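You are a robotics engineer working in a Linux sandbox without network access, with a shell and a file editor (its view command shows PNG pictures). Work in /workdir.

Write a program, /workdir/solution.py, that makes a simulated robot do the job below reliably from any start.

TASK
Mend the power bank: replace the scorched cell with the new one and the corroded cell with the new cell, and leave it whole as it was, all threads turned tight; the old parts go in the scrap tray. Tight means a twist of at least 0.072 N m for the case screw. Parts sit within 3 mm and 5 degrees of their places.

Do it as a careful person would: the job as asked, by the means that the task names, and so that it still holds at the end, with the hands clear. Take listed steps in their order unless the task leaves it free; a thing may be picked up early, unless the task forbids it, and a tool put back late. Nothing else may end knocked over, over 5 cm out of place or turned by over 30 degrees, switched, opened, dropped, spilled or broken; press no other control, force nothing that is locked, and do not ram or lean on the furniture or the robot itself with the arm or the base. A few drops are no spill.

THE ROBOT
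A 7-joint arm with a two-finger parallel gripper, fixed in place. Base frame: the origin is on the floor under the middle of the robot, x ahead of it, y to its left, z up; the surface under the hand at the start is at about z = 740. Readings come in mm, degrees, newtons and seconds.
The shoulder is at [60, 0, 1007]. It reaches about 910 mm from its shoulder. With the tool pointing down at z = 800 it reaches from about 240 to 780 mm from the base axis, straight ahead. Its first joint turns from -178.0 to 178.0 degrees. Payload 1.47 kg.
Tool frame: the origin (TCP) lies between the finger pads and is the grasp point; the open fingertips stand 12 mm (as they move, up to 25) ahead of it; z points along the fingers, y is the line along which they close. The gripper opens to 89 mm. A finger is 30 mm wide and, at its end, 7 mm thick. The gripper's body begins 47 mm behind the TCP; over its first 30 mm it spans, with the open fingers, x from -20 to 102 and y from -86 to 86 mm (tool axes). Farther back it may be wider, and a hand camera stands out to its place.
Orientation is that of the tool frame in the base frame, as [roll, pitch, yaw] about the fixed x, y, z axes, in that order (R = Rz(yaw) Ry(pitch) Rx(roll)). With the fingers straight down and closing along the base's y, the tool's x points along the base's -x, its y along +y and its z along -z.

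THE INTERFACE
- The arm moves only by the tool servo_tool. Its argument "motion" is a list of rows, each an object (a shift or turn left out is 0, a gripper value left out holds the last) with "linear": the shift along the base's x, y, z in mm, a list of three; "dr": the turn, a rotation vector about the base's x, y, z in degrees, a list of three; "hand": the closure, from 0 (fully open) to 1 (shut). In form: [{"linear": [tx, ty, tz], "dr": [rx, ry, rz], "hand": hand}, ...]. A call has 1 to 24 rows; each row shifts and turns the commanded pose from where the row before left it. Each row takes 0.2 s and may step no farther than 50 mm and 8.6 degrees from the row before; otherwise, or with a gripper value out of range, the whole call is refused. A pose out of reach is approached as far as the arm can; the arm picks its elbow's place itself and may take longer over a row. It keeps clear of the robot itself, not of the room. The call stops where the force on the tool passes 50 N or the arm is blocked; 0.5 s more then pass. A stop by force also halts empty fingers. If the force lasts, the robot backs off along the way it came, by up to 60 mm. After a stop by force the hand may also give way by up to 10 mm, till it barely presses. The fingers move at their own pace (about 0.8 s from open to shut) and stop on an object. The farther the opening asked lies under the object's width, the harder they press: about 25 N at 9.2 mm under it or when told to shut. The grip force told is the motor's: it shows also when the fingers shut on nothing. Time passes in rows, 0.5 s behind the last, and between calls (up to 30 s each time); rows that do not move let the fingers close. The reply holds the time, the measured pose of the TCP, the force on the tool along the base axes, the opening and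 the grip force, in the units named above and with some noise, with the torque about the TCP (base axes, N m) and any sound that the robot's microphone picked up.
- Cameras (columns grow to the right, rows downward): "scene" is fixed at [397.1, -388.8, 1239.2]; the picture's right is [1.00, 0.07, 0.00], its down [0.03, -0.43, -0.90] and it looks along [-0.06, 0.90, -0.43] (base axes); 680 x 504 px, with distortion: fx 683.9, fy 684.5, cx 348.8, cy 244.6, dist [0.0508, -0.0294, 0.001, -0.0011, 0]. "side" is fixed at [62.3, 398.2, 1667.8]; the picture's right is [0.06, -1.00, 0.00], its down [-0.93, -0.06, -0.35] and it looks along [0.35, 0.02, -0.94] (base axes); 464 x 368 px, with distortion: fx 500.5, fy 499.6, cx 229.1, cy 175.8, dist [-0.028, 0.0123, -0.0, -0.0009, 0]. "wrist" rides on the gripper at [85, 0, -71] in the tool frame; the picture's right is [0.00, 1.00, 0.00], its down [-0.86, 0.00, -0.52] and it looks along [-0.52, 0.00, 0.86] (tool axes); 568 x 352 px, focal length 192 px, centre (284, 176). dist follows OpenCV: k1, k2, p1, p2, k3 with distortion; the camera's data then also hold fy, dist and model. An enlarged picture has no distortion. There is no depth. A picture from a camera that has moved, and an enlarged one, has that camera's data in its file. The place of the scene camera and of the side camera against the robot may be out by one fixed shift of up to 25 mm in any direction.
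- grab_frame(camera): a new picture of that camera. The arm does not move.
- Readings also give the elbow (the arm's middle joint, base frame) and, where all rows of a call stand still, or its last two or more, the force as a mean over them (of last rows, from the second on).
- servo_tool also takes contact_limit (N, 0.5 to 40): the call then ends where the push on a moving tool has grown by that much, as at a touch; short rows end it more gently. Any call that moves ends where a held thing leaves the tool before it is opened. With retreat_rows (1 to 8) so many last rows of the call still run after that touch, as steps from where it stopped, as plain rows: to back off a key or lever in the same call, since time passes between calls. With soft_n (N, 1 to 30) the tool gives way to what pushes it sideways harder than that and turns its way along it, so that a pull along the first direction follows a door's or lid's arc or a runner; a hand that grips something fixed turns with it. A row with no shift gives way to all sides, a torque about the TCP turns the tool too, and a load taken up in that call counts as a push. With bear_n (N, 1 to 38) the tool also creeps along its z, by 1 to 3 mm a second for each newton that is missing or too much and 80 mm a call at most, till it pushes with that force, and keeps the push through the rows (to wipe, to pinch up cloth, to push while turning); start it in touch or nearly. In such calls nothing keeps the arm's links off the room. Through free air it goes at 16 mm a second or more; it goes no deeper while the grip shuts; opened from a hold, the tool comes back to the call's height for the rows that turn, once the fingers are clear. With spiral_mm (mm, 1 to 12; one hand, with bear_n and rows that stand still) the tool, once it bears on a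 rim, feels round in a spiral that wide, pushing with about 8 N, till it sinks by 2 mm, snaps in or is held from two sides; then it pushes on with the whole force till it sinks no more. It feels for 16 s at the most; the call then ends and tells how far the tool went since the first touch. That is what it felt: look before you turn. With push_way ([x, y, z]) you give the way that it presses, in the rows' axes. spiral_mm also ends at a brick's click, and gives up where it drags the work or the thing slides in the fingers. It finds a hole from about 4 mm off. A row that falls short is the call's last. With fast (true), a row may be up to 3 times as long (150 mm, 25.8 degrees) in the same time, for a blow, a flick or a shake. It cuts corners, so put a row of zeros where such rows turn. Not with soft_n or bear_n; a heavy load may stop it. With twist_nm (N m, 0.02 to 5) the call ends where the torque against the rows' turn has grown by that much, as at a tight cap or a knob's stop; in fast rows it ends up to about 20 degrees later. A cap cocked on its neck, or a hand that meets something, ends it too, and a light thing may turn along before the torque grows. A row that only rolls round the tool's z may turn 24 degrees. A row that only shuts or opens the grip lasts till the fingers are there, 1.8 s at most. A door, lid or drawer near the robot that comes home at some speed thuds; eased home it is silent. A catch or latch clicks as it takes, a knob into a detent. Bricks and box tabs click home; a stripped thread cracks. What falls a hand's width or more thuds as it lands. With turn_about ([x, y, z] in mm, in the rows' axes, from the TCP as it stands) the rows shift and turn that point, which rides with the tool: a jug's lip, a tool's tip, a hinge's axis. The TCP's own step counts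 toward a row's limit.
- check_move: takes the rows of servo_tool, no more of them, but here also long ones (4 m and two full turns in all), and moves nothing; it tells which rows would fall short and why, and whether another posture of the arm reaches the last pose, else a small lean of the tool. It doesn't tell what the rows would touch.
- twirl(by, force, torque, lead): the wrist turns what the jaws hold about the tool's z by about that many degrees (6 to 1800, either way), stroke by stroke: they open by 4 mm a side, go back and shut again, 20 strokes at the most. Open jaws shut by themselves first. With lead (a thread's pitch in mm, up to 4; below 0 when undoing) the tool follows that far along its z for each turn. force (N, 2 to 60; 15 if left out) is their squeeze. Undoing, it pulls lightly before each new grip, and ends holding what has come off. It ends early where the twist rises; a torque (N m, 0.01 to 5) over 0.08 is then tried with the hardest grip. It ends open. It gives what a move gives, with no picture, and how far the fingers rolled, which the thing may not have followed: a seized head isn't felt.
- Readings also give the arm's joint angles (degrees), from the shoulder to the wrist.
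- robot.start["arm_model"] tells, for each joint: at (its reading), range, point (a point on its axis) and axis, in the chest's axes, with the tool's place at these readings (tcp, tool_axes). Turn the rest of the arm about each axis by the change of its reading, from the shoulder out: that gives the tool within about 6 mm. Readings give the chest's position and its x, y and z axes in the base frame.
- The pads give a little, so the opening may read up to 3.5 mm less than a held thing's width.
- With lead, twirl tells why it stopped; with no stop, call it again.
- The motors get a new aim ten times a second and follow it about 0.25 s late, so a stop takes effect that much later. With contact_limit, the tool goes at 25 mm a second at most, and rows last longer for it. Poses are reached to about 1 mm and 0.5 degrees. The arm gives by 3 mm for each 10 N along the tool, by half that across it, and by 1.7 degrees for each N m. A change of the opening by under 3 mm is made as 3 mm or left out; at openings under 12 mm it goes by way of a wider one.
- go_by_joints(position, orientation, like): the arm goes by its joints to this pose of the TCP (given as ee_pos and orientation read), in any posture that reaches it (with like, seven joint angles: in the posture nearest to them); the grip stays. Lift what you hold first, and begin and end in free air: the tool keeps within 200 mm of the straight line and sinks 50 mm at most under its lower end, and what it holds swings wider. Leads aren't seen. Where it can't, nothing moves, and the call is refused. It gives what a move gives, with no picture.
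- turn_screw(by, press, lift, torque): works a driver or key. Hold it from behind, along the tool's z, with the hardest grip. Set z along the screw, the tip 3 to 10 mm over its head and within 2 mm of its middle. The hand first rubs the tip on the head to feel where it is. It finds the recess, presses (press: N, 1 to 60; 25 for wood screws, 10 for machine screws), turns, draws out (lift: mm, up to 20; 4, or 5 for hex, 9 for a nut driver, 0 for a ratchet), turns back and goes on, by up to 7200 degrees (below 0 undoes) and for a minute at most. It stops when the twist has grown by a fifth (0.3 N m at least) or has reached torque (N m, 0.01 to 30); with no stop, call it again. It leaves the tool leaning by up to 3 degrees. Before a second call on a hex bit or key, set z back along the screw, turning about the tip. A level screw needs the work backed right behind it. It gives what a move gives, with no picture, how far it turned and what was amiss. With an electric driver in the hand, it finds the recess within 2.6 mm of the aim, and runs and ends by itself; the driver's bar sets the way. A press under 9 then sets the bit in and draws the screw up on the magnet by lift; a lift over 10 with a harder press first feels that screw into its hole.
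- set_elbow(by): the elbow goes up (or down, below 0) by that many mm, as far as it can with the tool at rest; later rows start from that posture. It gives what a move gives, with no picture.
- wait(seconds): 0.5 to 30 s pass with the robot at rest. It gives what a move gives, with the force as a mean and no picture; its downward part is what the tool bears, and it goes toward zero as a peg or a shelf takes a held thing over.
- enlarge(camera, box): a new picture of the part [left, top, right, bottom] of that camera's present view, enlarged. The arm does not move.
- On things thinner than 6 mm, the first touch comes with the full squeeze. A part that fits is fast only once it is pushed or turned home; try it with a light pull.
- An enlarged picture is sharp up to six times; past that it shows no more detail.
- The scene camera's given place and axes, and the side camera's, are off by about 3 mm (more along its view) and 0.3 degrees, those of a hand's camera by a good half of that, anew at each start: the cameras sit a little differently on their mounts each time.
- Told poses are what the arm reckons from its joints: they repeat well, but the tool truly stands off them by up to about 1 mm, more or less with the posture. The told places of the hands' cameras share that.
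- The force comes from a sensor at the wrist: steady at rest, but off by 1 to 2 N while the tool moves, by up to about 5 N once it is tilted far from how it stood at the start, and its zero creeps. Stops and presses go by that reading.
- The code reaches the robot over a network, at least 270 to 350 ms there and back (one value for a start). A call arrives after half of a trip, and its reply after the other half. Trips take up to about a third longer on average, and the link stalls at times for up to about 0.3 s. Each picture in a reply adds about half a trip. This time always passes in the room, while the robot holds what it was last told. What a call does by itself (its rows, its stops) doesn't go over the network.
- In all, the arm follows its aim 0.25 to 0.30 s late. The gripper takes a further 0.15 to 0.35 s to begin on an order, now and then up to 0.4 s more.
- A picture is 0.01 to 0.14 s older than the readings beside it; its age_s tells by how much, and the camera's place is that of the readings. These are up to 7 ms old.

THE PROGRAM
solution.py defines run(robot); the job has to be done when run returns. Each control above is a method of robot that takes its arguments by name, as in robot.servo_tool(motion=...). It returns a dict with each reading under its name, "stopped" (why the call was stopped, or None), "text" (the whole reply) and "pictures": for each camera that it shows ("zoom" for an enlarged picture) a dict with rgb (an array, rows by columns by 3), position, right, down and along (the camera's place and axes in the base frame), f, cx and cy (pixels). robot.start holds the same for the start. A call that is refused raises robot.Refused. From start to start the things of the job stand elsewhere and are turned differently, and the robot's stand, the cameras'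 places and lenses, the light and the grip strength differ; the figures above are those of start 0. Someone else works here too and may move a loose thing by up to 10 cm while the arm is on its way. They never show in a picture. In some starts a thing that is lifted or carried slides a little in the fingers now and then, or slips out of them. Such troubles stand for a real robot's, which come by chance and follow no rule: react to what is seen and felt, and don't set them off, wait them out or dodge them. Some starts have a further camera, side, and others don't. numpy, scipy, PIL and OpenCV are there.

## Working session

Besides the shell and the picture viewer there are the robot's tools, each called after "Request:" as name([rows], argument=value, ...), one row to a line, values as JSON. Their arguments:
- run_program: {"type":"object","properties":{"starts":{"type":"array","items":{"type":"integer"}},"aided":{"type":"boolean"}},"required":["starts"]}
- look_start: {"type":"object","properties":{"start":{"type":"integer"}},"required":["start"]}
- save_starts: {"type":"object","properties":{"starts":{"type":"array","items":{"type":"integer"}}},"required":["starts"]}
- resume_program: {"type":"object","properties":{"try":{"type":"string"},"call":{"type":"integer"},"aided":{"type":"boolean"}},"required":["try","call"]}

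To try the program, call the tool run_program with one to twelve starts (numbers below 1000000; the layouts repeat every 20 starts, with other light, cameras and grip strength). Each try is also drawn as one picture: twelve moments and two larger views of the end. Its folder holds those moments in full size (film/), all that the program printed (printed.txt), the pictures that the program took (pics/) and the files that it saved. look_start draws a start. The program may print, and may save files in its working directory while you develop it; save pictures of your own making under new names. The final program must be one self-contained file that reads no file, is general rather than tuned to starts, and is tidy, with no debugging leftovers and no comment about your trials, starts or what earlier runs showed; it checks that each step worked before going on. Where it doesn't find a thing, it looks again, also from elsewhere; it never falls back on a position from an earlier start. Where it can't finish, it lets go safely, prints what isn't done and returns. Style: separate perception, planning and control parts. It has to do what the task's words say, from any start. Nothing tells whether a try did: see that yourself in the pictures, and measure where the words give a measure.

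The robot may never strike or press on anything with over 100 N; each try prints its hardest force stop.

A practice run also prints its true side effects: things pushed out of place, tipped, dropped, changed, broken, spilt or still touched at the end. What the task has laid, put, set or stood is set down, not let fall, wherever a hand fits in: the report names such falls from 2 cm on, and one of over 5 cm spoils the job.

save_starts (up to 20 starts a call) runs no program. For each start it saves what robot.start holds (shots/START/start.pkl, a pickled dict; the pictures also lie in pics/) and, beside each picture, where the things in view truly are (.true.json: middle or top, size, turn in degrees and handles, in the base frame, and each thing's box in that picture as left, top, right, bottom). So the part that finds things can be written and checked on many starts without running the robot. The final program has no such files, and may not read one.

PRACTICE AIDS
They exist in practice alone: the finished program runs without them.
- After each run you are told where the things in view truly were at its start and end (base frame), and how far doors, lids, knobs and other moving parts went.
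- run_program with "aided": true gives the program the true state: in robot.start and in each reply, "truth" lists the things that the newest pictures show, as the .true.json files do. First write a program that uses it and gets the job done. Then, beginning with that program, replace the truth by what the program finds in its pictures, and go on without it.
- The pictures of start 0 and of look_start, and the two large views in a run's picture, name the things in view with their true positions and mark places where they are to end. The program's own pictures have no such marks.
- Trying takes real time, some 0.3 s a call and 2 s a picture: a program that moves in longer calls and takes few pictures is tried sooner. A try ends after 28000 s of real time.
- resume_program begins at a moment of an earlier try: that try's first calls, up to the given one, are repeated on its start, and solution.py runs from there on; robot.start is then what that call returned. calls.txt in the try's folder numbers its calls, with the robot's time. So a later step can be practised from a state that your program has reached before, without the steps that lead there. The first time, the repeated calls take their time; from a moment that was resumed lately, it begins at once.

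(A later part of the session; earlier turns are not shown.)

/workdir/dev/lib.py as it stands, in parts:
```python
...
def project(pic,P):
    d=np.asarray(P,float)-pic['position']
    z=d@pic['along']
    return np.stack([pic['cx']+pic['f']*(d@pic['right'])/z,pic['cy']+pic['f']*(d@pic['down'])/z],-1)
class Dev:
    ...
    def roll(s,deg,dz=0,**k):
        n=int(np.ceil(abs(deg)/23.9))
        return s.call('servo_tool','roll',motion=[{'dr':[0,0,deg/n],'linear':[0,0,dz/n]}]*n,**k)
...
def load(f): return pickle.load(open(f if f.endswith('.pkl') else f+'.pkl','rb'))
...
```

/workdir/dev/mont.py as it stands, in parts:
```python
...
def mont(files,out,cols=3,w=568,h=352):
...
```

View /workdir/tmp/a.png

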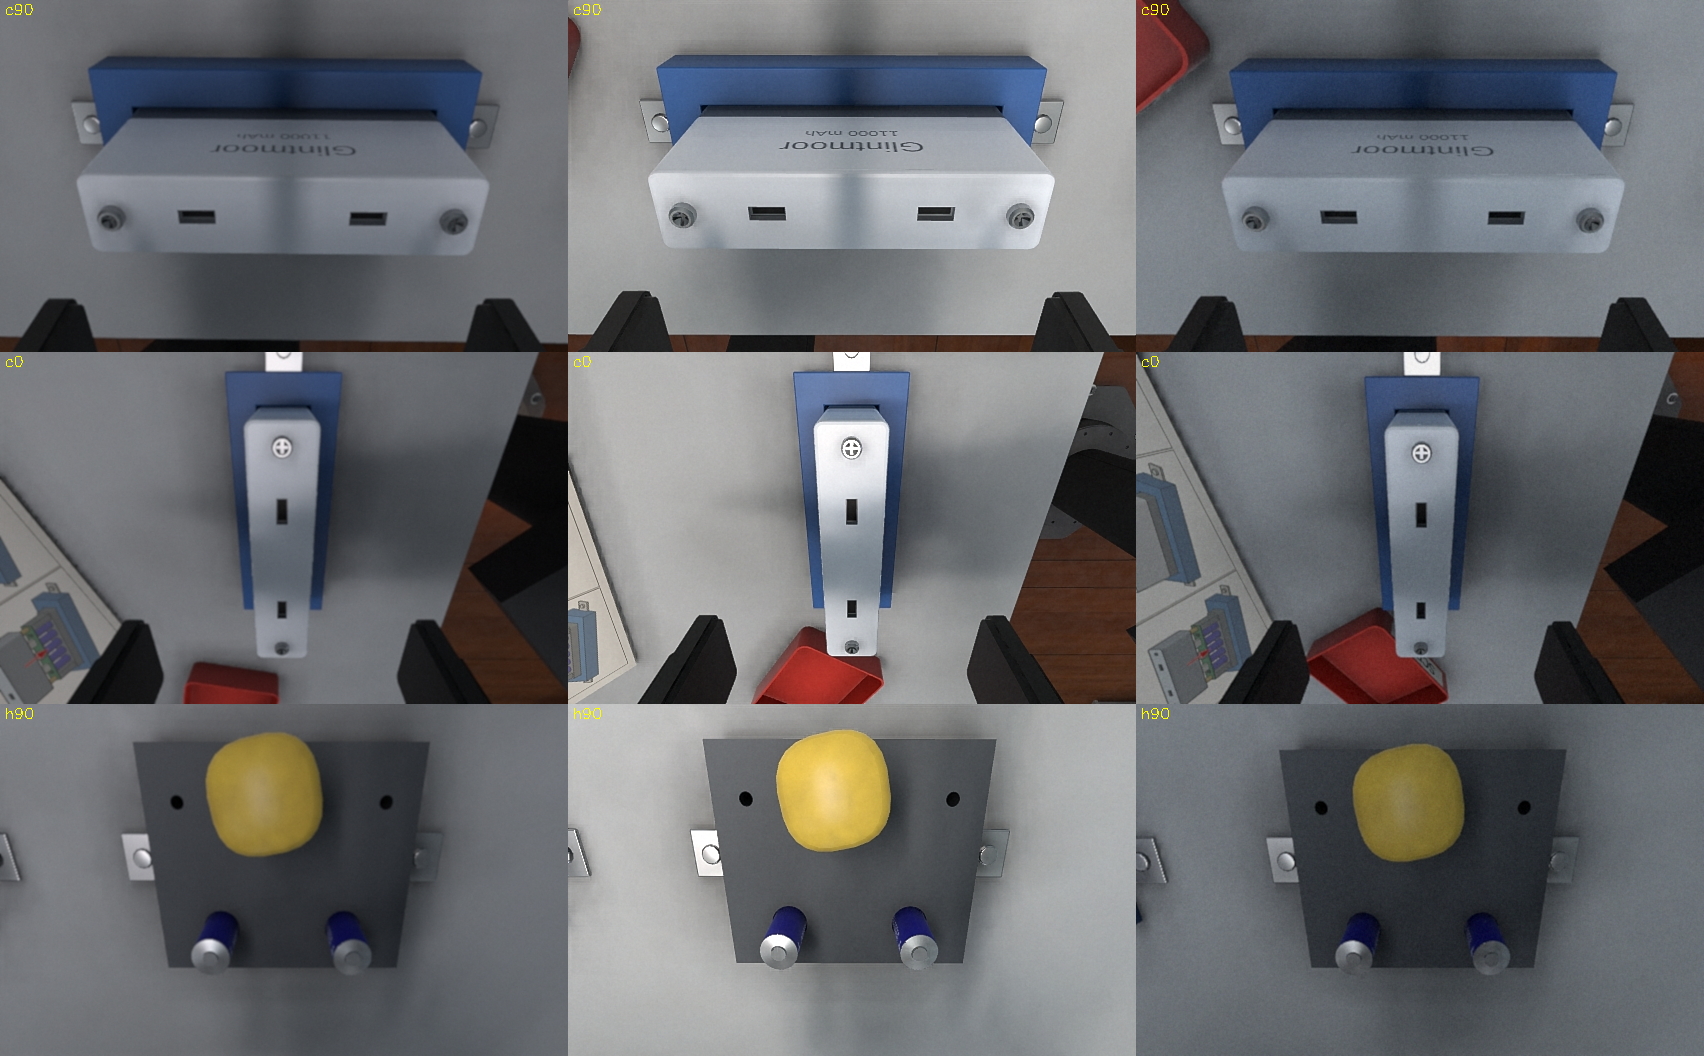

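```bash
cd /workdir; cat > dev/core.py <<'E'
import cv2
import numpy as np
from scipy.ndimage import gaussian_filter1d, map_coordinates
from scipy.optimize import least_squares
from scipy.spatial.transform import Rotation

UP = np.array([0.0, 0.0, 1.0])


def turn(vector):
    """Rotation matrix of a rotation vector in degrees."""
    return Rotation.from_rotvec(vector, degrees=True).as_matrix()


def turn_of(matrix):
    return Rotation.from_matrix(matrix).as_rotvec(degrees=True)


def unit(v):
    v = np.asarray(v, float)
    return v / np.maximum(np.linalg.norm(v, axis=-1, keepdims=True), 1e-9)


def wrap(angle, period=360.0):
    return (angle + period / 2) % period - period / 2


class Pose:
    """A rigid frame: origin p and axes R (columns)."""

    def __init__(self, p=(0, 0, 0), R=None):
        self.p = np.array(p, float)
        self.R = np.eye(3) if R is None else np.array(R, float)

    @staticmethod
    def level(p, yaw):
        return Pose(p, turn([0, 0, yaw]))

    def __call__(self, points):
        return np.asarray(points, float) @ self.R.T + self.p

    def __mul__(self, other):
        return Pose(self(other.p), self.R @ other.R)

    def inv(self):
        return Pose(-self.R.T @ self.p, self.R.T)

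    def shifted(self, d):
        """Moved along the outer frame's axes."""
        return Pose(self.p + d, self.R)

    def nudged(self, x):
        """Moved by x[:3] and turned by x[3:] in its own axes."""
        return self * Pose(x[:3], turn(x[3:6]))

    @property
    def yaw(self):
        return float(np.degrees(np.arctan2(self.R[1, 0], self.R[0, 0])))

    @property
    def tilt(self):
        return float(np.degrees(np.arccos(min(1.0, abs(self.R[2, 2])))))


CUES = {
    'light': (1 / 3, 1 / 3, 1 / 3),
    'dark': (-1 / 3, -1 / 3, -1 / 3),
    'blue': (-1.0, 0.0, 1.0),
    'green': (-0.6, 1.0, -0.4),
    'yellow': (0.6, 0.4, -1.0),
    'red': (1.0, -0.6, -0.4),
    'any': (0.0, 0.0, 0.0),
}


class Outline:
    """Points on edges, each with its tangent, its outward way and the colour step across it."""

    def __init__(self, points, tangents, outward, cue):
        self.points = np.asarray(points, float).reshape(-1, 3)
        self.tangents, self.outward, self.cue = (
            np.broadcast_to(np.asarray(a, float), self.points.shape)
            for a in (tangents, outward, CUES[cue] if isinstance(cue, str) else cue))

    def parts(self):
        return self.points, self.tangents, self.outward, self.cue

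    def __add__(self, other):
        return Outline(*(np.vstack(pair) for pair in zip(self.parts(), other.parts())))

    def __getitem__(self, keep):
        return Outline(*(a[keep] for a in self.parts()))


def segment(a, b, outward, cue, step=2.0):
    a, b = np.array(a, float), np.array(b, float)
    n = max(2, int(np.linalg.norm(b - a) / step))
    return Outline(a + np.outer((np.arange(n) + 0.5) / n, b - a), unit(b - a), outward, cue)


def rectangle(centre, half, cue, trim=1.0, step=2.0):
    (x, y, z), (a, b) = centre, half
    sides = [segment((x - a + trim, y + s * b, z), (x + a - trim, y + s * b, z), (0, s, 0), cue, step)
             + segment((x + s * a, y - b + trim, z), (x + s * a, y + b - trim, z), (s, 0, 0), cue, step)
             for s in (-1, 1)]
    return sides[0] + sides[1]


def circle(centre, radius, cue, n=24):
    a = np.arange(n) * 2 * np.pi / n
    outward = np.stack([np.cos(a), np.sin(a), 0 * a], 1)
    return Outline(centre + radius * outward, np.cross(UP, outward), outward, cue)


def flanks(foot, height, radius, eye, cue, step=2.0):
    """The two sides of an upright cylinder as seen from eye."""
    foot = np.array(foot, float)
    sight = (eye - foot) * [1, 1, 0]
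    angle = np.degrees(np.arccos(min(1.0, radius / max(np.linalg.norm(sight), 1e-6))))
    ways = [turn([0, 0, s * angle]) @ unit(sight) for s in (-1, 1)]
    left, right = (segment(foot + radius * w, foot + radius * w + height * UP, w, cue, step) for w in ways)
    return left + right


def box(pose, low, high):
    return pose.inv(), np.array(low, float), np.array(high, float)


def hidden(eye, points, boxes):
    """Which points lie behind one of the boxes."""
    behind = np.zeros(len(points), bool)
    for into, low, high in boxes:
        start = into(eye)
        way = into(points) - start
        way[np.abs(way) < 1e-9] = 1e-9
        a, b = (low - start) / way, (high - start) / way
        enter, leave = np.minimum(a, b).max(1), np.maximum(a, b).min(1)
        behind |= (enter < leave) & (leave > 0) & (enter < 1 - 0.7 / np.linalg.norm(way, axis=1))
    return behind


def hand_boxes(tool, gap):
    """Boxes round the fingers, their linkage and the gripper's body."""
    g, tip = gap / 2, finger_tip(gap)
    boxes = [box(tool, (-40, -60, -120), (38, 60, -47))]
    for s in (-1, 1):
        for x, y0, y1, z0, z1 in ((16, g - 0.3, g + 8, tip - 42, tip + 0.7), (10, g + 6, g + 14, tip - 42, tip - 10),
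                                  (17, g + 2, g + 26, tip - 56, tip - 30), (17, g + 8, 70, -50, tip - 44)):
            boxes.append(box(tool, (-x, min(s * y0, s * y1), z0), (x, max(s * y0, s * y1), z1)))
    return boxes


def finger_tip(gap):
    """How far the fingertips stand ahead of the TCP at this opening."""
    return float(np.interp(gap, (0, 12, 24, 40, 55, 70, 89), (24.7, 25.2, 25.2, 24.2, 22.4, 19.0, 12.0)))


class View:
    """A picture, white-balanced so that the bare table is 1, with its camera."""

    def __init__(self, picture, white=None, mount=None, tool=None, gap=None):
        self.told = Pose(picture['position'], Rotation.from_matrix(
            np.array([picture['right'], picture['down'], picture['along']]).T).as_matrix())
        self.camera = self.told if mount is None else self.told.nudged(mount)
        self.f = picture['f']
        self.centre = np.array([picture['cx'], picture['cy']]) - 0.5
        self.k = picture.get('dist', (0, 0))[:2]
        self.raw = np.asarray(picture['rgb'], np.float32)
        self.white = np.median(self.raw, axis=(0, 1)) if white is None else white
        self.rgb = self.raw / self.white
        self.size = np.array(self.raw.shape[1::-1])
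        self.tool = tool
        self.boxes = [] if tool is None else hand_boxes(tool, gap)

    def project(self, points, camera=None):
        local = (camera or self.camera).inv()(points)
        flat = local[..., :2] / np.maximum(local[..., 2:], 1e-3)
        r2 = np.minimum((flat ** 2).sum(-1, keepdims=True), 1.0)
        return self.centre + self.f * flat * (1 + self.k[0] * r2 + self.k[1] * r2 ** 2)

    def rays(self, pixels):
        flat = (np.asarray(pixels, float) - self.centre) / self.f
        return unit(np.concatenate([flat, np.ones_like(flat[..., :1])], -1)) @ self.camera.R.T

    def on_plane(self, pixels, z):
        rays = self.rays(pixels)
        return self.camera.p + rays * (z - self.camera.p[2]) / np.minimum(rays[..., 2:], -1e-3)

    def shows(self, points, boxes=()):
        pixels = self.project(points)
        inside = np.all((pixels > 2) & (pixels < self.size - 3), axis=-1)
        return inside & ~hidden(self.camera.p, points, self.boxes + list(boxes))

    def colours(self, pixels):
        where = [pixels[..., 1], pixels[..., 0]]
        return np.stack([map_coordinates(self.rgb[..., c], where, order=1, mode='nearest') for c in range(3)], -1)

    def normals(self, pose, outline):
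        """Pixels of the outline's points and its outward normals there."""
        pixels = self.project(pose(outline.points))
        along = unit(self.project(pose(outline.points + 0.1 * outline.tangents)) - pixels)
        normal = np.stack([-along[:, 1], along[:, 0]], 1)
        outward = self.project(pose(outline.points + 0.1 * outline.outward)) - pixels
        return pixels, normal * np.where((normal * outward).sum(1) < 0, -1, 1)[:, None]

    def edges(self, pose, outline, reach):
        """The best colour step within reach (mm) of each outline point: pixel, normal, weight, px per mm."""
        pixels, normal = self.normals(pose, outline)
        scale = self.f / np.linalg.norm(pose(outline.points) - self.camera.p, axis=1)
        span = np.maximum(reach * scale, 1.5)
        steps = np.arange(-2 * np.ceil(span.max()) - 6, 2 * np.ceil(span.max()) + 7) / 2
        line = pixels[:, None] + steps[None, :, None] * normal[:, None]
        side = np.stack([-normal[:, 1], normal[:, 0]], 1)[:, None]
        profile = sum(self.colours(line + k * side) for k in (-1, 0, 1)) / 3
        slope = -2 * gaussian_filter1d(profile, 1.8, axis=1, order=1, mode='nearest')
        strength = np.where(outline.cue.any(1)[:, None], (slope * outline.cue[:, None]).sum(-1),
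                            np.sqrt((slope ** 2).mean(-1)))
        peak = (strength >= np.roll(strength, 1, 1)) & (strength >= np.roll(strength, -1, 1))
        near = np.clip(1 - 0.6 * (steps / span[:, None]) ** 2, 0, 1) * (np.abs(steps) <= span[:, None])
        merit = np.sqrt(np.maximum(strength, 0)) * near * peak
        best = np.clip(merit.argmax(1), 1, len(steps) - 2)
        rows = np.arange(len(best))
        before, top, after = (strength[rows, best + k] for k in (-1, 0, 1))
        offset = steps[best] + 0.25 * np.clip((before - after) / np.minimum(before - 2 * top + after, -1e-9), -1, 1)
        weight = np.clip((top - 0.006) / 0.02, 0, 1) * (merit.max(1) > 0)
        return pixels + offset[:, None] * normal, normal, weight, scale


def fit(place, sigma, reaches=(3.0, 1.5, 0.8, 0.6), start=None):
    """Least-squares edge fit of the parameters x, each held to 0 by its sigma.

    place(x) lists (view, camera, pose, outline, boxes). Returns x and the share of edge points that were met.
    """
    sigma = np.array(sigma, float)
    x = np.zeros(len(sigma)) if start is None else np.array(start, float)
    share = 0.0
    for reach in reaches:
        found = []
        for view, camera, pose, outline, boxes in place(x):
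            view.camera = camera
            keep = view.shows(pose(outline.points), boxes)
            found.append((keep, view.edges(pose, outline[keep], reach)) if keep.any() else None)
        if not any(found):
            return x, 0.0

        def misses(x):
            return np.concatenate([
                ((view.project(pose(outline.points[f[0]]), camera) - f[1][0]) * f[1][1]).sum(1) / f[1][3]
                for (view, camera, pose, outline, _), f in zip(place(x), found) if f])

        weight = np.concatenate([f[1][2] for f in found if f])
        for _ in range(4):
            miss = misses(x)
            w = np.sqrt(weight / (1 + (miss / (0.3 * reach)) ** 2)) / 0.4
            slope = np.stack([(misses(x + 0.01 * e) - miss) / 0.01 for e in np.eye(len(x))], 1)
            x = x - np.linalg.lstsq(np.vstack([slope * w[:, None], np.diag(1 / sigma)]),
                                    np.concatenate([miss * w, x / sigma]), rcond=None)[0]
        share = float(np.mean((np.abs(misses(x)) < 0.5) & (weight > 0.2)))
    return x, share
E
cat > dev/util.py <<'E'
import sys,pickle,glob,os; sys.path.insert(0,'/workdir/dev')
import numpy as np,cv2
from scipy.spatial.transform import Rotation
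np.set_printoptions(suppress=True,precision=2,linewidth=170)
def draw(view,items,up=1):
    im=cv2.resize(np.clip(view.rgb*140,0,255).astype(np.uint8)[:,:,::-1].copy(),None,fx=up,fy=up,interpolation=cv2.INTER_CUBIC)
    for pose,outline,boxes in items:
        P=pose(outline.points); k=view.shows(P,boxes)
        for p in view.project(P[k]): cv2.circle(im,tuple(np.round(((p+.5)*up-.5)*16).astype(int)),10,(0,0,255),-1,cv2.LINE_AA,4)
    return im
E
cat > tmp/cal.py <<'E'
import sys; sys.path.insert(0,'/workdir/dev')
from util import *; from core import *; from mont import mont
def ld(f,white,mount=None):
    p=pickle.load(open(f,'rb')); tool=Pose(p['ee_pos'],Rotation.from_euler('xyz',p['orientation'],degrees=True).as_matrix())
    return View(p,white,mount,tool,p['gap'])
if __name__=='__main__':
  ims=[]
  for s in (1,2,3,4,5,8,10,11,17):
    r=f'/workdir/runs/014_start{s}/'; c,yaw=pickle.load(open(r+'bank.pkl','rb'))
    o=ld(r+'over.pkl',None); white=np.median(o.raw[110:145,200:360],axis=(0,1))
    V=[ld(r+n+'.pkl',white) for n in ('c0','c90','c180')]; B=Pose.level([*c,740],yaw)
    def place(x):
        F=B.nudged([x[6],x[7],0,x[17],x[18],x[8]]); C=F.nudged([x[9],x[10],0,0,0,x[11]])
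        fx=rectangle((0,0,24+x[12]),(88+x[13],34+x[14]),'blue',2,3)
        co=rectangle((29+x[15],0,96),(6.5+x[16],2.75+x[19]),'dark',.8,1)+rectangle((-29-x[15],0,96),(6.5+x[16],2.75+x[19]),'dark',.8,1)+rectangle((0,0,96),(70,16),'any',5,3)
        out=[]
        for v in V:
            cam=v.told.nudged(x[:6]); e=F.inv()(v.told.p)
            out+=[(v,cam,F,fx[(fx.outward*(e-fx.points)).sum(1)<0],[box(C,(-71,-17,20),(71,17,97))]),(v,cam,C,co,[box(C,(-65,-5,96),(-54,5,101)),box(C,(54,-5,96),(65,5,101))])]
        return out
    x,sh=fit(place,[3,3,3,.3,.3,.3,3,3,1,1,1,.5,2,2,2,1,1,.1,.1,1],(5,3,1.5,.8,.6))
    print(s,round(sh,2),'mount',x[:6],'fix',x[6:9],'cov',x[9:12],'dims',x[[12,13,14,15,16,19]],x[17:19])
    if s in(2,1):
        pl=place(x)
        for i in range(3): ims.append(draw(V[i],[p[2:] for p in pl[2*i:2*i+2]]))
  mont(ims,'/workdir/tmp/a.png')
E
time python3 tmp/cal.py
```

```text
1 0.96 mount [ 0.32 -0.61 -0.21 -0.41 -0.11 -0.09] fix [ 1.32 -0.19  0.14] cov [-0.03  0.09 -0.04] dims [ 0.94  0.61  0.18  1.35  0.06 -0.08] [ 0.05 -0.  ]
2 0.97 mount [ 1.13 -1.14  1.49 -0.27  0.02 -0.02] fix [-0.14  1.06 -0.02] cov [0.01 0.1  0.01] dims [ 2.19 -0.17 -0.16  1.18 -0.02 -0.27] [ 0.02 -0.01]
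3 0.98 mount [-0.9  -2.03 -3.14 -0.29 -0.14 -0.08] fix [-0.37 -1.98  0.14] cov [-0.18  0.18 -0.02] dims [ 1.27  0.47  0.16  1.27  0.04 -0.06] [0.04 0.01]
4 0.97 mount [ 0.3  -2.15 -2.46 -0.28 -0.13 -0.09] fix [-0.38 -0.84 -0.1 ] cov [ 0.04 -0.01 -0.03] dims [ 1.44  0.07 -0.07  1.14 -0.11 -0.23] [0.03 0.04]
5 0.99 mount [ 0.03  1.42 -5.42 -0.4  -0.02  0.01] fix [ 1.63 -0.41  0.21] cov [-0.08  0.22 -0.01] dims [ 1.8   0.1  -0.08  1.23 -0.04 -0.24] [0.04 0.01]
8 0.97 mount [ 1.24 -0.18  0.13 -0.17  0.09  0.06] fix [-0.05  1.73  0.19] cov [-0.15 -0.06 -0.03] dims [ 1.23  0.46  0.12  1.19  0.01 -0.1 ] [0.03 0.05]
10 0.98 mount [-0.54  1.97 -1.88 -0.15  0.04  0.03] fix [ 0.2  -1.12 -0.09] cov [0.17 0.04 0.01] dims [ 0.74  0.74  0.3   1.25  0.07 -0.03] [ 0.02 -0.03]Traceback (most recent call last):
  File "/workdir/tmp/cal.py", line 21, in <module>
    x,sh=fit(place,[3,3,3,.3,.3,.3,3,3,1,1,1,.5,2,2,2,1,1,.1,.1,1],(5,3,1.5,.8,.6))
         ~~~^^^^^^^^^^^^^^^^^^^^^^^^^^^^^^^^^^^^^^^^^^^^^^^^^^^^^^^^^^^^^^^^^^^^^^^
  File "/workdir/dev/core.py", line 253, in fit
    miss = misses(x)
  File "/workdir/dev/core.py", line 248, in misses
    ((view.project(pose(outline.points[f[0]]), camera) - f[1][0]) * f[1][1]).sum(1) / f[1][3]
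                        ~~~~~~~~~~~~~~^^^^^^
IndexError: boolean index did not match indexed array along axis 0; size of axis is 152 but size of corresponding boolean axis is 156

real	0m3.978s
user	0m7.445s
sys	0m0.100s
```

View /workdir/tmp/a.png

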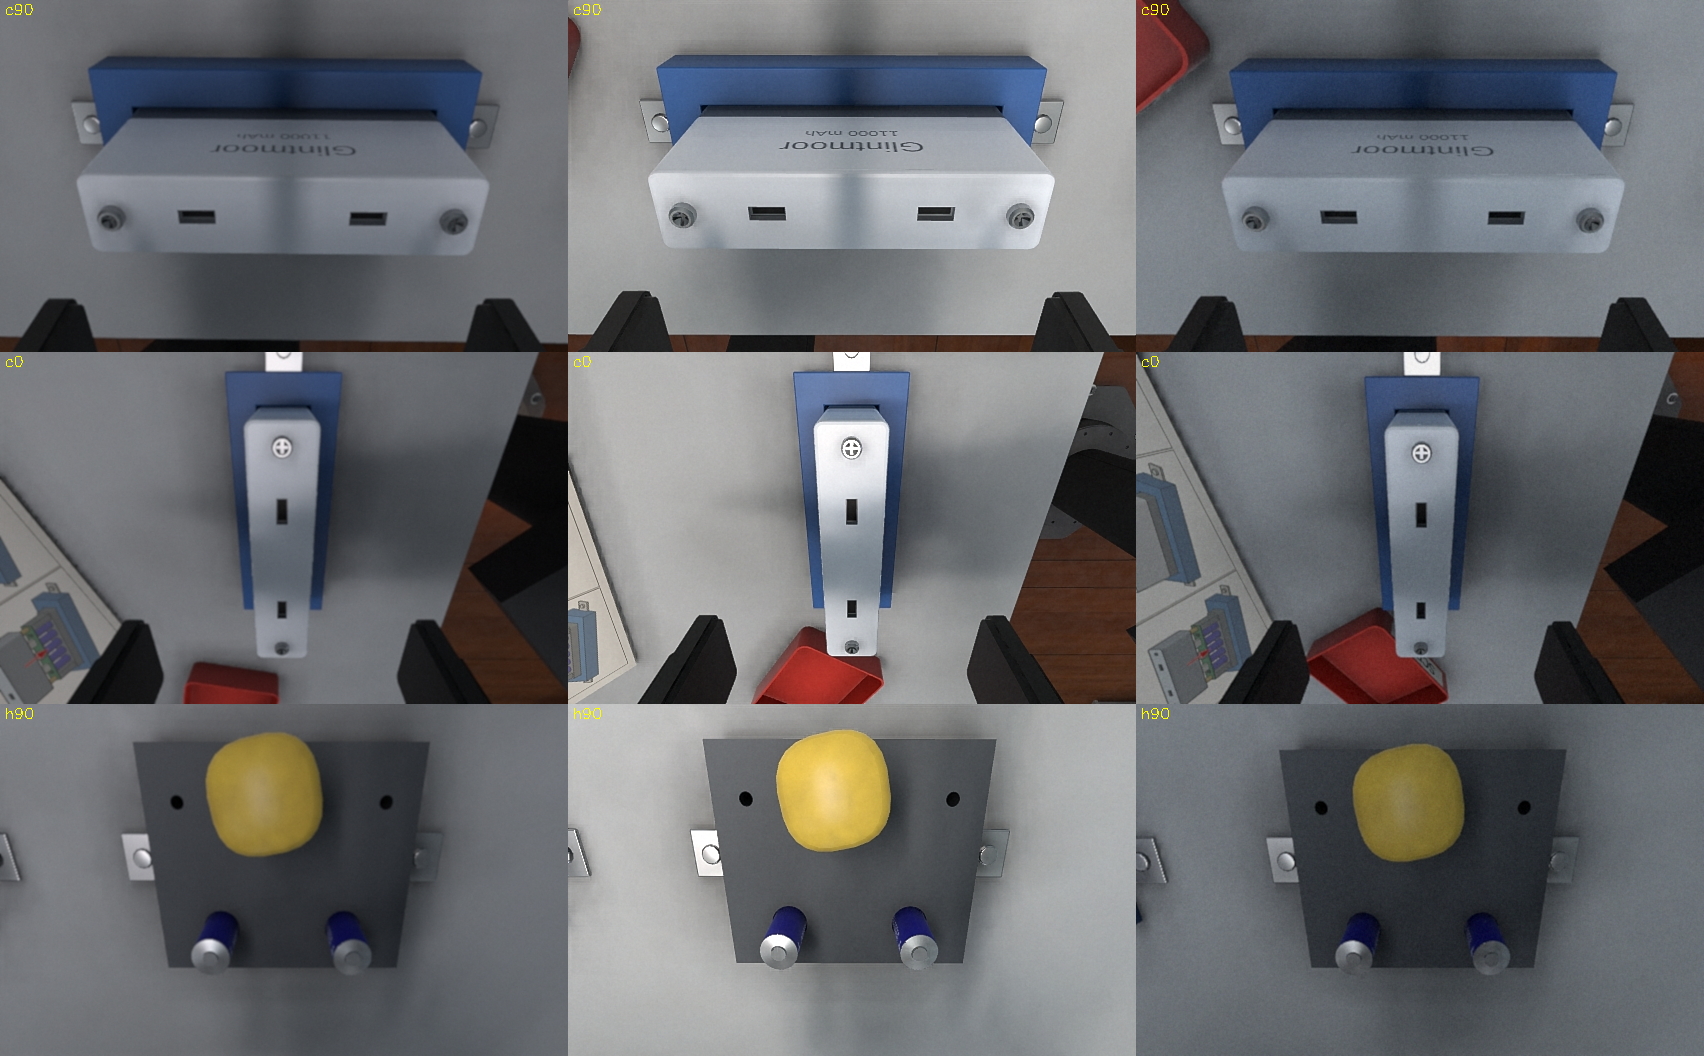

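```bash
cd /workdir && ls && ls dev tmp runs | head -100 && cat dev/core.py && cat dev/lib.py
```

```text
dev
pics
runs
shots
solution.py
start0
tmp
dev:
__pycache__
core.py
lib.py
mont.py
util.py

runs:
002_start0
003_start0
004_start0
005_start0
006_start0
007_start0
008_start0
009_start0
010_start0
011_start0
012_start0
013_start0
014_start1
014_start10
014_start11
014_start12
014_start14
014_start17
014_start2
014_start3
014_start4
014_start5
014_start6
014_start8

tmp:
a.png
cal.py
m0.png
m12.png
m18.png
m6.png
truth.py
import cv2
import numpy as np
from scipy.ndimage import gaussian_filter1d, map_coordinates
from scipy.optimize import least_squares
from scipy.spatial.transform import Rotation

UP = np.array([0.0, 0.0, 1.0])


def turn(vector):
    """Rotation matrix of a rotation vector in degrees."""
    return Rotation.from_rotvec(vector, degrees=True).as_matrix()


def turn_of(matrix):
    return Rotation.from_matrix(matrix).as_rotvec(degrees=True)


def unit(v):
    v = np.asarray(v, float)
    return v / np.maximum(np.linalg.norm(v, axis=-1, keepdims=True), 1e-9)


def wrap(angle, period=360.0):
    return (angle + period / 2) % period - period / 2


class Pose:
    """A rigid frame: origin p and axes R (columns)."""

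    def __init__(self, p=(0, 0, 0), R=None):
        self.p = np.array(p, float)
        self.R = np.eye(3) if R is None else np.array(R, float)

    @staticmethod
    def level(p, yaw):
        return Pose(p, turn([0, 0, yaw]))

    def __call__(self, points):
        return np.asarray(points, float) @ self.R.T + self.p

    def __mul__(self, other):
        return Pose(self(other.p), self.R @ other.R)

    def inv(self):
        return Pose(-self.R.T @ self.p, self.R.T)

    def shifted(self, d):
        """Moved along the outer frame's axes."""
        return Pose(self.p + d, self.R)

    def nudged(self, x):
        """Moved by x[:3] and turned by x[3:] in its own axes."""
        return self * Pose(x[:3], turn(x[3:6]))

    @property
    def yaw(self):
        return float(np.degrees(np.arctan2(self.R[1, 0], self.R[0, 0])))

    @property
    def tilt(self):
        return float(np.degrees(np.arccos(min(1.0, abs(self.R[2, 2])))))


CUES = {
    'light': (1 / 3, 1 / 3, 1 / 3),
    'dark': (-1 / 3, -1 / 3, -1 / 3),
    'blue': (-1.0, 0.0, 1.0),
    'green': (-0.6, 1.0, -0.4),
    'yellow': (0.6, 0.4, -1.0),
    'red': (1.0, -0.6, -0.4),
    'any': (0.0, 0.0, 0.0),
}


class Outline:
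    """Points on edges, each with its tangent, its outward way and the colour step across it."""

    def __init__(self, points, tangents, outward, cue):
        self.points = np.asarray(points, float).reshape(-1, 3)
        self.tangents, self.outward, self.cue = (
            np.broadcast_to(np.asarray(a, float), self.points.shape)
            for a in (tangents, outward, CUES[cue] if isinstance(cue, str) else cue))

    def parts(self):
        return self.points, self.tangents, self.outward, self.cue

    def __add__(self, other):
        return Outline(*(np.vstack(pair) for pair in zip(self.parts(), other.parts())))

    def __getitem__(self, keep):
        return Outline(*(a[keep] for a in self.parts()))


def segment(a, b, outward, cue, step=2.0):
    a, b = np.array(a, float), np.array(b, float)
    n = max(2, int(np.linalg.norm(b - a) / step))
    return Outline(a + np.outer((np.arange(n) + 0.5) / n, b - a), unit(b - a), outward, cue)


def rectangle(centre, half, cue, trim=1.0, step=2.0):
    (x, y, z), (a, b) = centre, half
    sides = [segment((x - a + trim, y + s * b, z), (x + a - trim, y + s * b, z), (0, s, 0), cue, step)
             + segment((x + s * a, y - b + trim, z), (x + s * a, y + b - trim, z), (s, 0, 0), cue, step)
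             for s in (-1, 1)]
    return sides[0] + sides[1]


def circle(centre, radius, cue, n=24):
    a = np.arange(n) * 2 * np.pi / n
    outward = np.stack([np.cos(a), np.sin(a), 0 * a], 1)
    return Outline(centre + radius * outward, np.cross(UP, outward), outward, cue)


def flanks(foot, height, radius, eye, cue, step=2.0):
    """The two sides of an upright cylinder as seen from eye."""
    foot = np.array(foot, float)
    sight = (eye - foot) * [1, 1, 0]
    angle = np.degrees(np.arccos(min(1.0, radius / max(np.linalg.norm(sight), 1e-6))))
    ways = [turn([0, 0, s * angle]) @ unit(sight) for s in (-1, 1)]
    left, right = (segment(foot + radius * w, foot + radius * w + height * UP, w, cue, step) for w in ways)
    return left + right


def box(pose, low, high):
    return pose.inv(), np.array(low, float), np.array(high, float)


def hidden(eye, points, boxes):
    """Which points lie behind one of the boxes."""
    behind = np.zeros(len(points), bool)
    for into, low, high in boxes:
        start = into(eye)
        way = into(points) - start
        way[np.abs(way) < 1e-9] = 1e-9
        a, b = (low - start) / way, (high - start) / way
        enter, leave = np.minimum(a, b).max(1), np.maximum(a, b).min(1)
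        behind |= (enter < leave) & (leave > 0) & (enter < 1 - 0.7 / np.linalg.norm(way, axis=1))
    return behind


def hand_boxes(tool, gap):
    """Boxes round the fingers, their linkage and the gripper's body."""
    g, tip = gap / 2, finger_tip(gap)
    boxes = [box(tool, (-40, -60, -120), (38, 60, -47))]
    for s in (-1, 1):
        for x, y0, y1, z0, z1 in ((16, g - 0.3, g + 8, tip - 42, tip + 0.7), (10, g + 6, g + 14, tip - 42, tip - 10),
                                  (17, g + 2, g + 26, tip - 56, tip - 30), (17, g + 8, 70, -50, tip - 44)):
            boxes.append(box(tool, (-x, min(s * y0, s * y1), z0), (x, max(s * y0, s * y1), z1)))
    return boxes


def finger_tip(gap):
    """How far the fingertips stand ahead of the TCP at this opening."""
    return float(np.interp(gap, (0, 12, 24, 40, 55, 70, 89), (24.7, 25.2, 25.2, 24.2, 22.4, 19.0, 12.0)))


class View:
    """A picture, white-balanced so that the bare table is 1, with its camera."""

    def __init__(self, picture, white=None, mount=None, tool=None, gap=None):
        self.told = Pose(picture['position'], Rotation.from_matrix(
            np.array([picture['right'], picture['down'], picture['along']]).T).as_matrix())
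        self.camera = self.told if mount is None else self.told.nudged(mount)
        self.f = picture['f']
        self.centre = np.array([picture['cx'], picture['cy']]) - 0.5
        self.k = picture.get('dist', (0, 0))[:2]
        self.raw = np.asarray(picture['rgb'], np.float32)
        self.white = np.median(self.raw, axis=(0, 1)) if white is None else white
        self.rgb = self.raw / self.white
        self.size = np.array(self.raw.shape[1::-1])
        self.tool = tool
        self.boxes = [] if tool is None else hand_boxes(tool, gap)

    def project(self, points, camera=None):
        local = (camera or self.camera).inv()(points)
        flat = local[..., :2] / np.maximum(local[..., 2:], 1e-3)
        r2 = np.minimum((flat ** 2).sum(-1, keepdims=True), 1.0)
        return self.centre + self.f * flat * (1 + self.k[0] * r2 + self.k[1] * r2 ** 2)

    def rays(self, pixels):
        flat = (np.asarray(pixels, float) - self.centre) / self.f
        return unit(np.concatenate([flat, np.ones_like(flat[..., :1])], -1)) @ self.camera.R.T

    def on_plane(self, pixels, z):
        rays = self.rays(pixels)
        return self.camera.p + rays * (z - self.camera.p[2]) / np.minimum(rays[..., 2:], -1e-3)

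    def shows(self, points, boxes=()):
        pixels = self.project(points)
        inside = np.all((pixels > 2) & (pixels < self.size - 3), axis=-1)
        return inside & ~hidden(self.camera.p, points, self.boxes + list(boxes))

    def colours(self, pixels):
        where = [pixels[..., 1], pixels[..., 0]]
        return np.stack([map_coordinates(self.rgb[..., c], where, order=1, mode='nearest') for c in range(3)], -1)

    def normals(self, pose, outline):
        """Pixels of the outline's points and its outward normals there."""
        pixels = self.project(pose(outline.points))
        along = unit(self.project(pose(outline.points + 0.1 * outline.tangents)) - pixels)
        normal = np.stack([-along[:, 1], along[:, 0]], 1)
        outward = self.project(pose(outline.points + 0.1 * outline.outward)) - pixels
        return pixels, normal * np.where((normal * outward).sum(1) < 0, -1, 1)[:, None]

    def edges(self, pose, outline, reach):
        """The best colour step within reach (mm) of each outline point: pixel, normal, weight, px per mm."""
        pixels, normal = self.normals(pose, outline)
        scale = self.f / np.linalg.norm(pose(outline.points) - self.camera.p, axis=1)
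        span = np.maximum(reach * scale, 1.5)
        steps = np.arange(-2 * np.ceil(span.max()) - 6, 2 * np.ceil(span.max()) + 7) / 2
        line = pixels[:, None] + steps[None, :, None] * normal[:, None]
        side = np.stack([-normal[:, 1], normal[:, 0]], 1)[:, None]
        profile = sum(self.colours(line + k * side) for k in (-1, 0, 1)) / 3
        slope = -2 * gaussian_filter1d(profile, 1.8, axis=1, order=1, mode='nearest')
        strength = np.where(outline.cue.any(1)[:, None], (slope * outline.cue[:, None]).sum(-1),
                            np.sqrt((slope ** 2).mean(-1)))
        peak = (strength >= np.roll(strength, 1, 1)) & (strength >= np.roll(strength, -1, 1))
        near = np.clip(1 - 0.6 * (steps / span[:, None]) ** 2, 0, 1) * (np.abs(steps) <= span[:, None])
        merit = np.sqrt(np.maximum(strength, 0)) * near * peak
        best = np.clip(merit.argmax(1), 1, len(steps) - 2)
        rows = np.arange(len(best))
        before, top, after = (strength[rows, best + k] for k in (-1, 0, 1))
        offset = steps[best] + 0.25 * np.clip((before - after) / np.minimum(before - 2 * top + after, -1e-9), -1, 1)
        weight = np.clip((top - 0.006) / 0.02, 0, 1) * (merit.max(1) > 0)
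        return pixels + offset[:, None] * normal, normal, weight, scale


def fit(place, sigma, reaches=(3.0, 1.5, 0.8, 0.6), start=None):
    """Least-squares edge fit of the parameters x, each held to 0 by its sigma.

    place(x) lists (view, camera, pose, outline, boxes). Returns x and the share of edge points that were met.
    """
    sigma = np.array(sigma, float)
    x = np.zeros(len(sigma)) if start is None else np.array(start, float)
    share = 0.0
    for reach in reaches:
        found = []
        for view, camera, pose, outline, boxes in place(x):
            view.camera = camera
            keep = view.shows(pose(outline.points), boxes)
            found.append((keep, view.edges(pose, outline[keep], reach)) if keep.any() else None)
        if not any(found):
            return x, 0.0

        def misses(x):
            return np.concatenate([
                ((view.project(pose(outline.points[f[0]]), camera) - f[1][0]) * f[1][1]).sum(1) / f[1][3]
                for (view, camera, pose, outline, _), f in zip(place(x), found) if f])

        weight = np.concatenate([f[1][2] for f in found if f])
        for _ in range(4):
            miss = misses(x)
            w = np.sqrt(weight / (1 + (miss / (0.3 * reach)) ** 2)) / 0.4
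            slope = np.stack([(misses(x + 0.01 * e) - miss) / 0.01 for e in np.eye(len(x))], 1)
            x = x - np.linalg.lstsq(np.vstack([slope * w[:, None], np.diag(1 / sigma)]),
                                    np.concatenate([miss * w, x / sigma]), rcond=None)[0]
        share = float(np.mean((np.abs(misses(x)) < 0.5) & (weight > 0.2)))
    return x, share
import numpy as np, cv2, pickle, os, time
T0=time.time()
np.set_printoptions(suppress=True)
from scipy.spatial.transform import Rotation as Rot
LOG=open('log.txt' if '/runs/' in os.getcwd() and os.path.exists('.link') else '/dev/stdout','a')
def log(*a):
    print(*a,file=LOG,flush=True)
def down(yaw): return Rot.from_euler('xyz',[180,0,yaw],degrees=True)
def project(pic,P):
    d=np.asarray(P,float)-pic['position']
    z=d@pic['along']
    return np.stack([pic['cx']+pic['f']*(d@pic['right'])/z,pic['cy']+pic['f']*(d@pic['down'])/z],-1)
class Dev:
    def __init__(s,robot,c,yaw):
        s.r=robot; s.last=robot.start; s.yaw=yaw
        s.c=np.array([c[0],c[1],0.]); s.R=Rot.from_euler('z',yaw,degrees=True); s.n=0
        if 'ee_pos' not in s.last: s.last=robot.wait(seconds=0.5)
    def W(s,u,v,z): return s.c+s.R.apply([u,v,z])
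    def L(s,p): return s.R.inv().apply(np.array(p)-s.c)
    @property
    def pos(s): return np.array(s.last['ee_pos'])
    @property
    def rot(s): return Rot.from_euler('xyz',s.last['orientation'],degrees=True)
    def call(s,name,tag='',**k):
        r=getattr(s.r,name)(**k)
        if 'ee_pos' in r: s.last=r
        known={'stopped','text','t','ee_pos','orientation','contact_force','ft_torque','finger_gap','grip_force','joint angles','elbow',"joints allow a turn about the tool's z of",'chest position','chest axes','truth','pictures'}
        if 'ee_pos' in r:
            log(tag or name,'t',r['t'],int(time.time()-T0),'p',np.round(s.L(r['ee_pos']),1),r['orientation'],'F',np.round(s.R.inv().apply(r['contact_force']),1),'T',r['ft_torque'],'gap',r['finger_gap'],r['grip_force'],(r['stopped'] or '')[:110],{a:b for a,b in r.items() if a not in known and not a.startswith('stopped')} or '')
        else: log(name,r['text'])
        return r
    def go(s,u,v,z,yaw=None,step=30,hand=None,fix=1,R=None,**k):
        p=s.W(u,v,z)
        if R is None: R=s.rot if yaw is None else down(s.yaw+yaw)
        for it in range(fix+1):
            d=p-s.pos; w=(R*s.rot.inv()).as_rotvec(degrees=True)
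            if it and np.linalg.norm(d)<0.15 and np.linalg.norm(w)<0.1: break
            n=int(max(1,np.ceil(np.linalg.norm(d)/step),np.ceil(np.linalg.norm(w)/8.4)))
            row={'linear':(d/n).tolist(),'dr':(w/n).tolist()}
            if hand is not None: row['hand']=hand
            while n>0:
                r=s.call('servo_tool','go',motion=[row]*min(n,24),**k); n-=24
                if r['stopped']: return r
        return r
    def rel(s,d,n=1,hand=None,tag='rel',**k):
        row={'linear':(s.R.apply(d)/n).tolist()}
        if hand is not None: row['hand']=hand
        return s.call('servo_tool',tag,motion=[row]*n,**k)
    def roll(s,deg,dz=0,**k):
        n=int(np.ceil(abs(deg)/23.9))
        return s.call('servo_tool','roll',motion=[{'dr':[0,0,deg/n],'linear':[0,0,dz/n]}]*n,**k)
    def hand(s,h): return s.call('servo_tool','hand%.3f'%h,motion=[{'hand':h}])
    def gap(s,g): return s.hand(float(np.clip(1-g/88.9,0,1)))
    def wait(s,t=0.5): return s.call('wait',seconds=t)
    def snap(s,name,P=None,zoom=1,cam='wrist'):
        if P is None:
            r=s.r.grab_frame(camera=cam); pic=r['pictures'][cam]
        else:
            if cam=='wrist':
                R=s.rot; c=dict(position=s.pos+R.apply([85,0,-71]),right=R.apply([0,1,0]),down=R.apply([-.856,0,-.517]),along=R.apply([-.517,0,.856]),f=191.6,cx=284,cy=176); W,H=568,352
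            else:
                if not hasattr(s,cam): setattr(s,cam,s.r.grab_frame(camera=cam)['pictures'][cam])
                c=getattr(s,cam); H,W=c['rgb'].shape[:2]
            x,y=project(c,s.W(*P)); w,h=W/zoom/2,H/zoom/2
            x=np.clip(x,w,W-w); y=np.clip(y,h,H-h)
            r=s.r.enlarge(camera=cam,box=[float(x-w),float(y-h),float(x+w),float(y+h)]); pic=r['pictures']['zoom']
        pic=dict(pic,ee_pos=s.pos,orientation=s.last['orientation'],gap=s.last['finger_gap'],truth=r.get('truth'))
        pickle.dump(pic,open(name+'.pkl','wb')); cv2.imwrite(name+'.png',pic['rgb'][:,:,::-1])
        return pic
    def truth(s,*names):
        r=s.r.grab_frame(camera='scene')
        for t in r.get('truth',[]):
            if 'centre' in t and any(n in t['name'] for n in names): log('   ',t['name'],np.round(s.L(t['centre']),1),t['size'],t['yaw'],t['tilt'],t['foot_top_z'])
def ray(pic,x,y):
    d=pic['along']+pic['right']*(x-pic['cx'])/pic['f']+pic['down']*(y-pic['cy'])/pic['f']
    return d/np.linalg.norm(d)
def hit(pic,x,y,z):
    d=ray(pic,x,y); return pic['position']+d*(z-pic['position'][2])/d[2]
def tri(obs):
    A=np.zeros((3,3));b=np.zeros(3)
    for pic,x,y in obs:
        d=ray(pic,x,y);M=np.eye(3)-np.outer(d,d);A+=M;b+=M@pic['position']
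    return np.linalg.solve(A,b)
def load(f): return pickle.load(open(f if f.endswith('.pkl') else f+'.pkl','rb'))
def L0(p): return np.round(Rot.from_euler('z',45,degrees=True).apply(np.array(p)-[378.3,364.16,0]),2)
def bank_truth(robot):
    t=[t for t in robot.start['truth'] if t['name']=='top cover'][0]
    R=Rot.from_euler('z',t['yaw'],degrees=True); u,v,_=R.inv().apply(t['centre'])
    u=np.round((u-10)/50)*50+10; v=np.round((v-25)/50)*50+25
    return R.apply([u,v,0])[:2],t['yaw']
```

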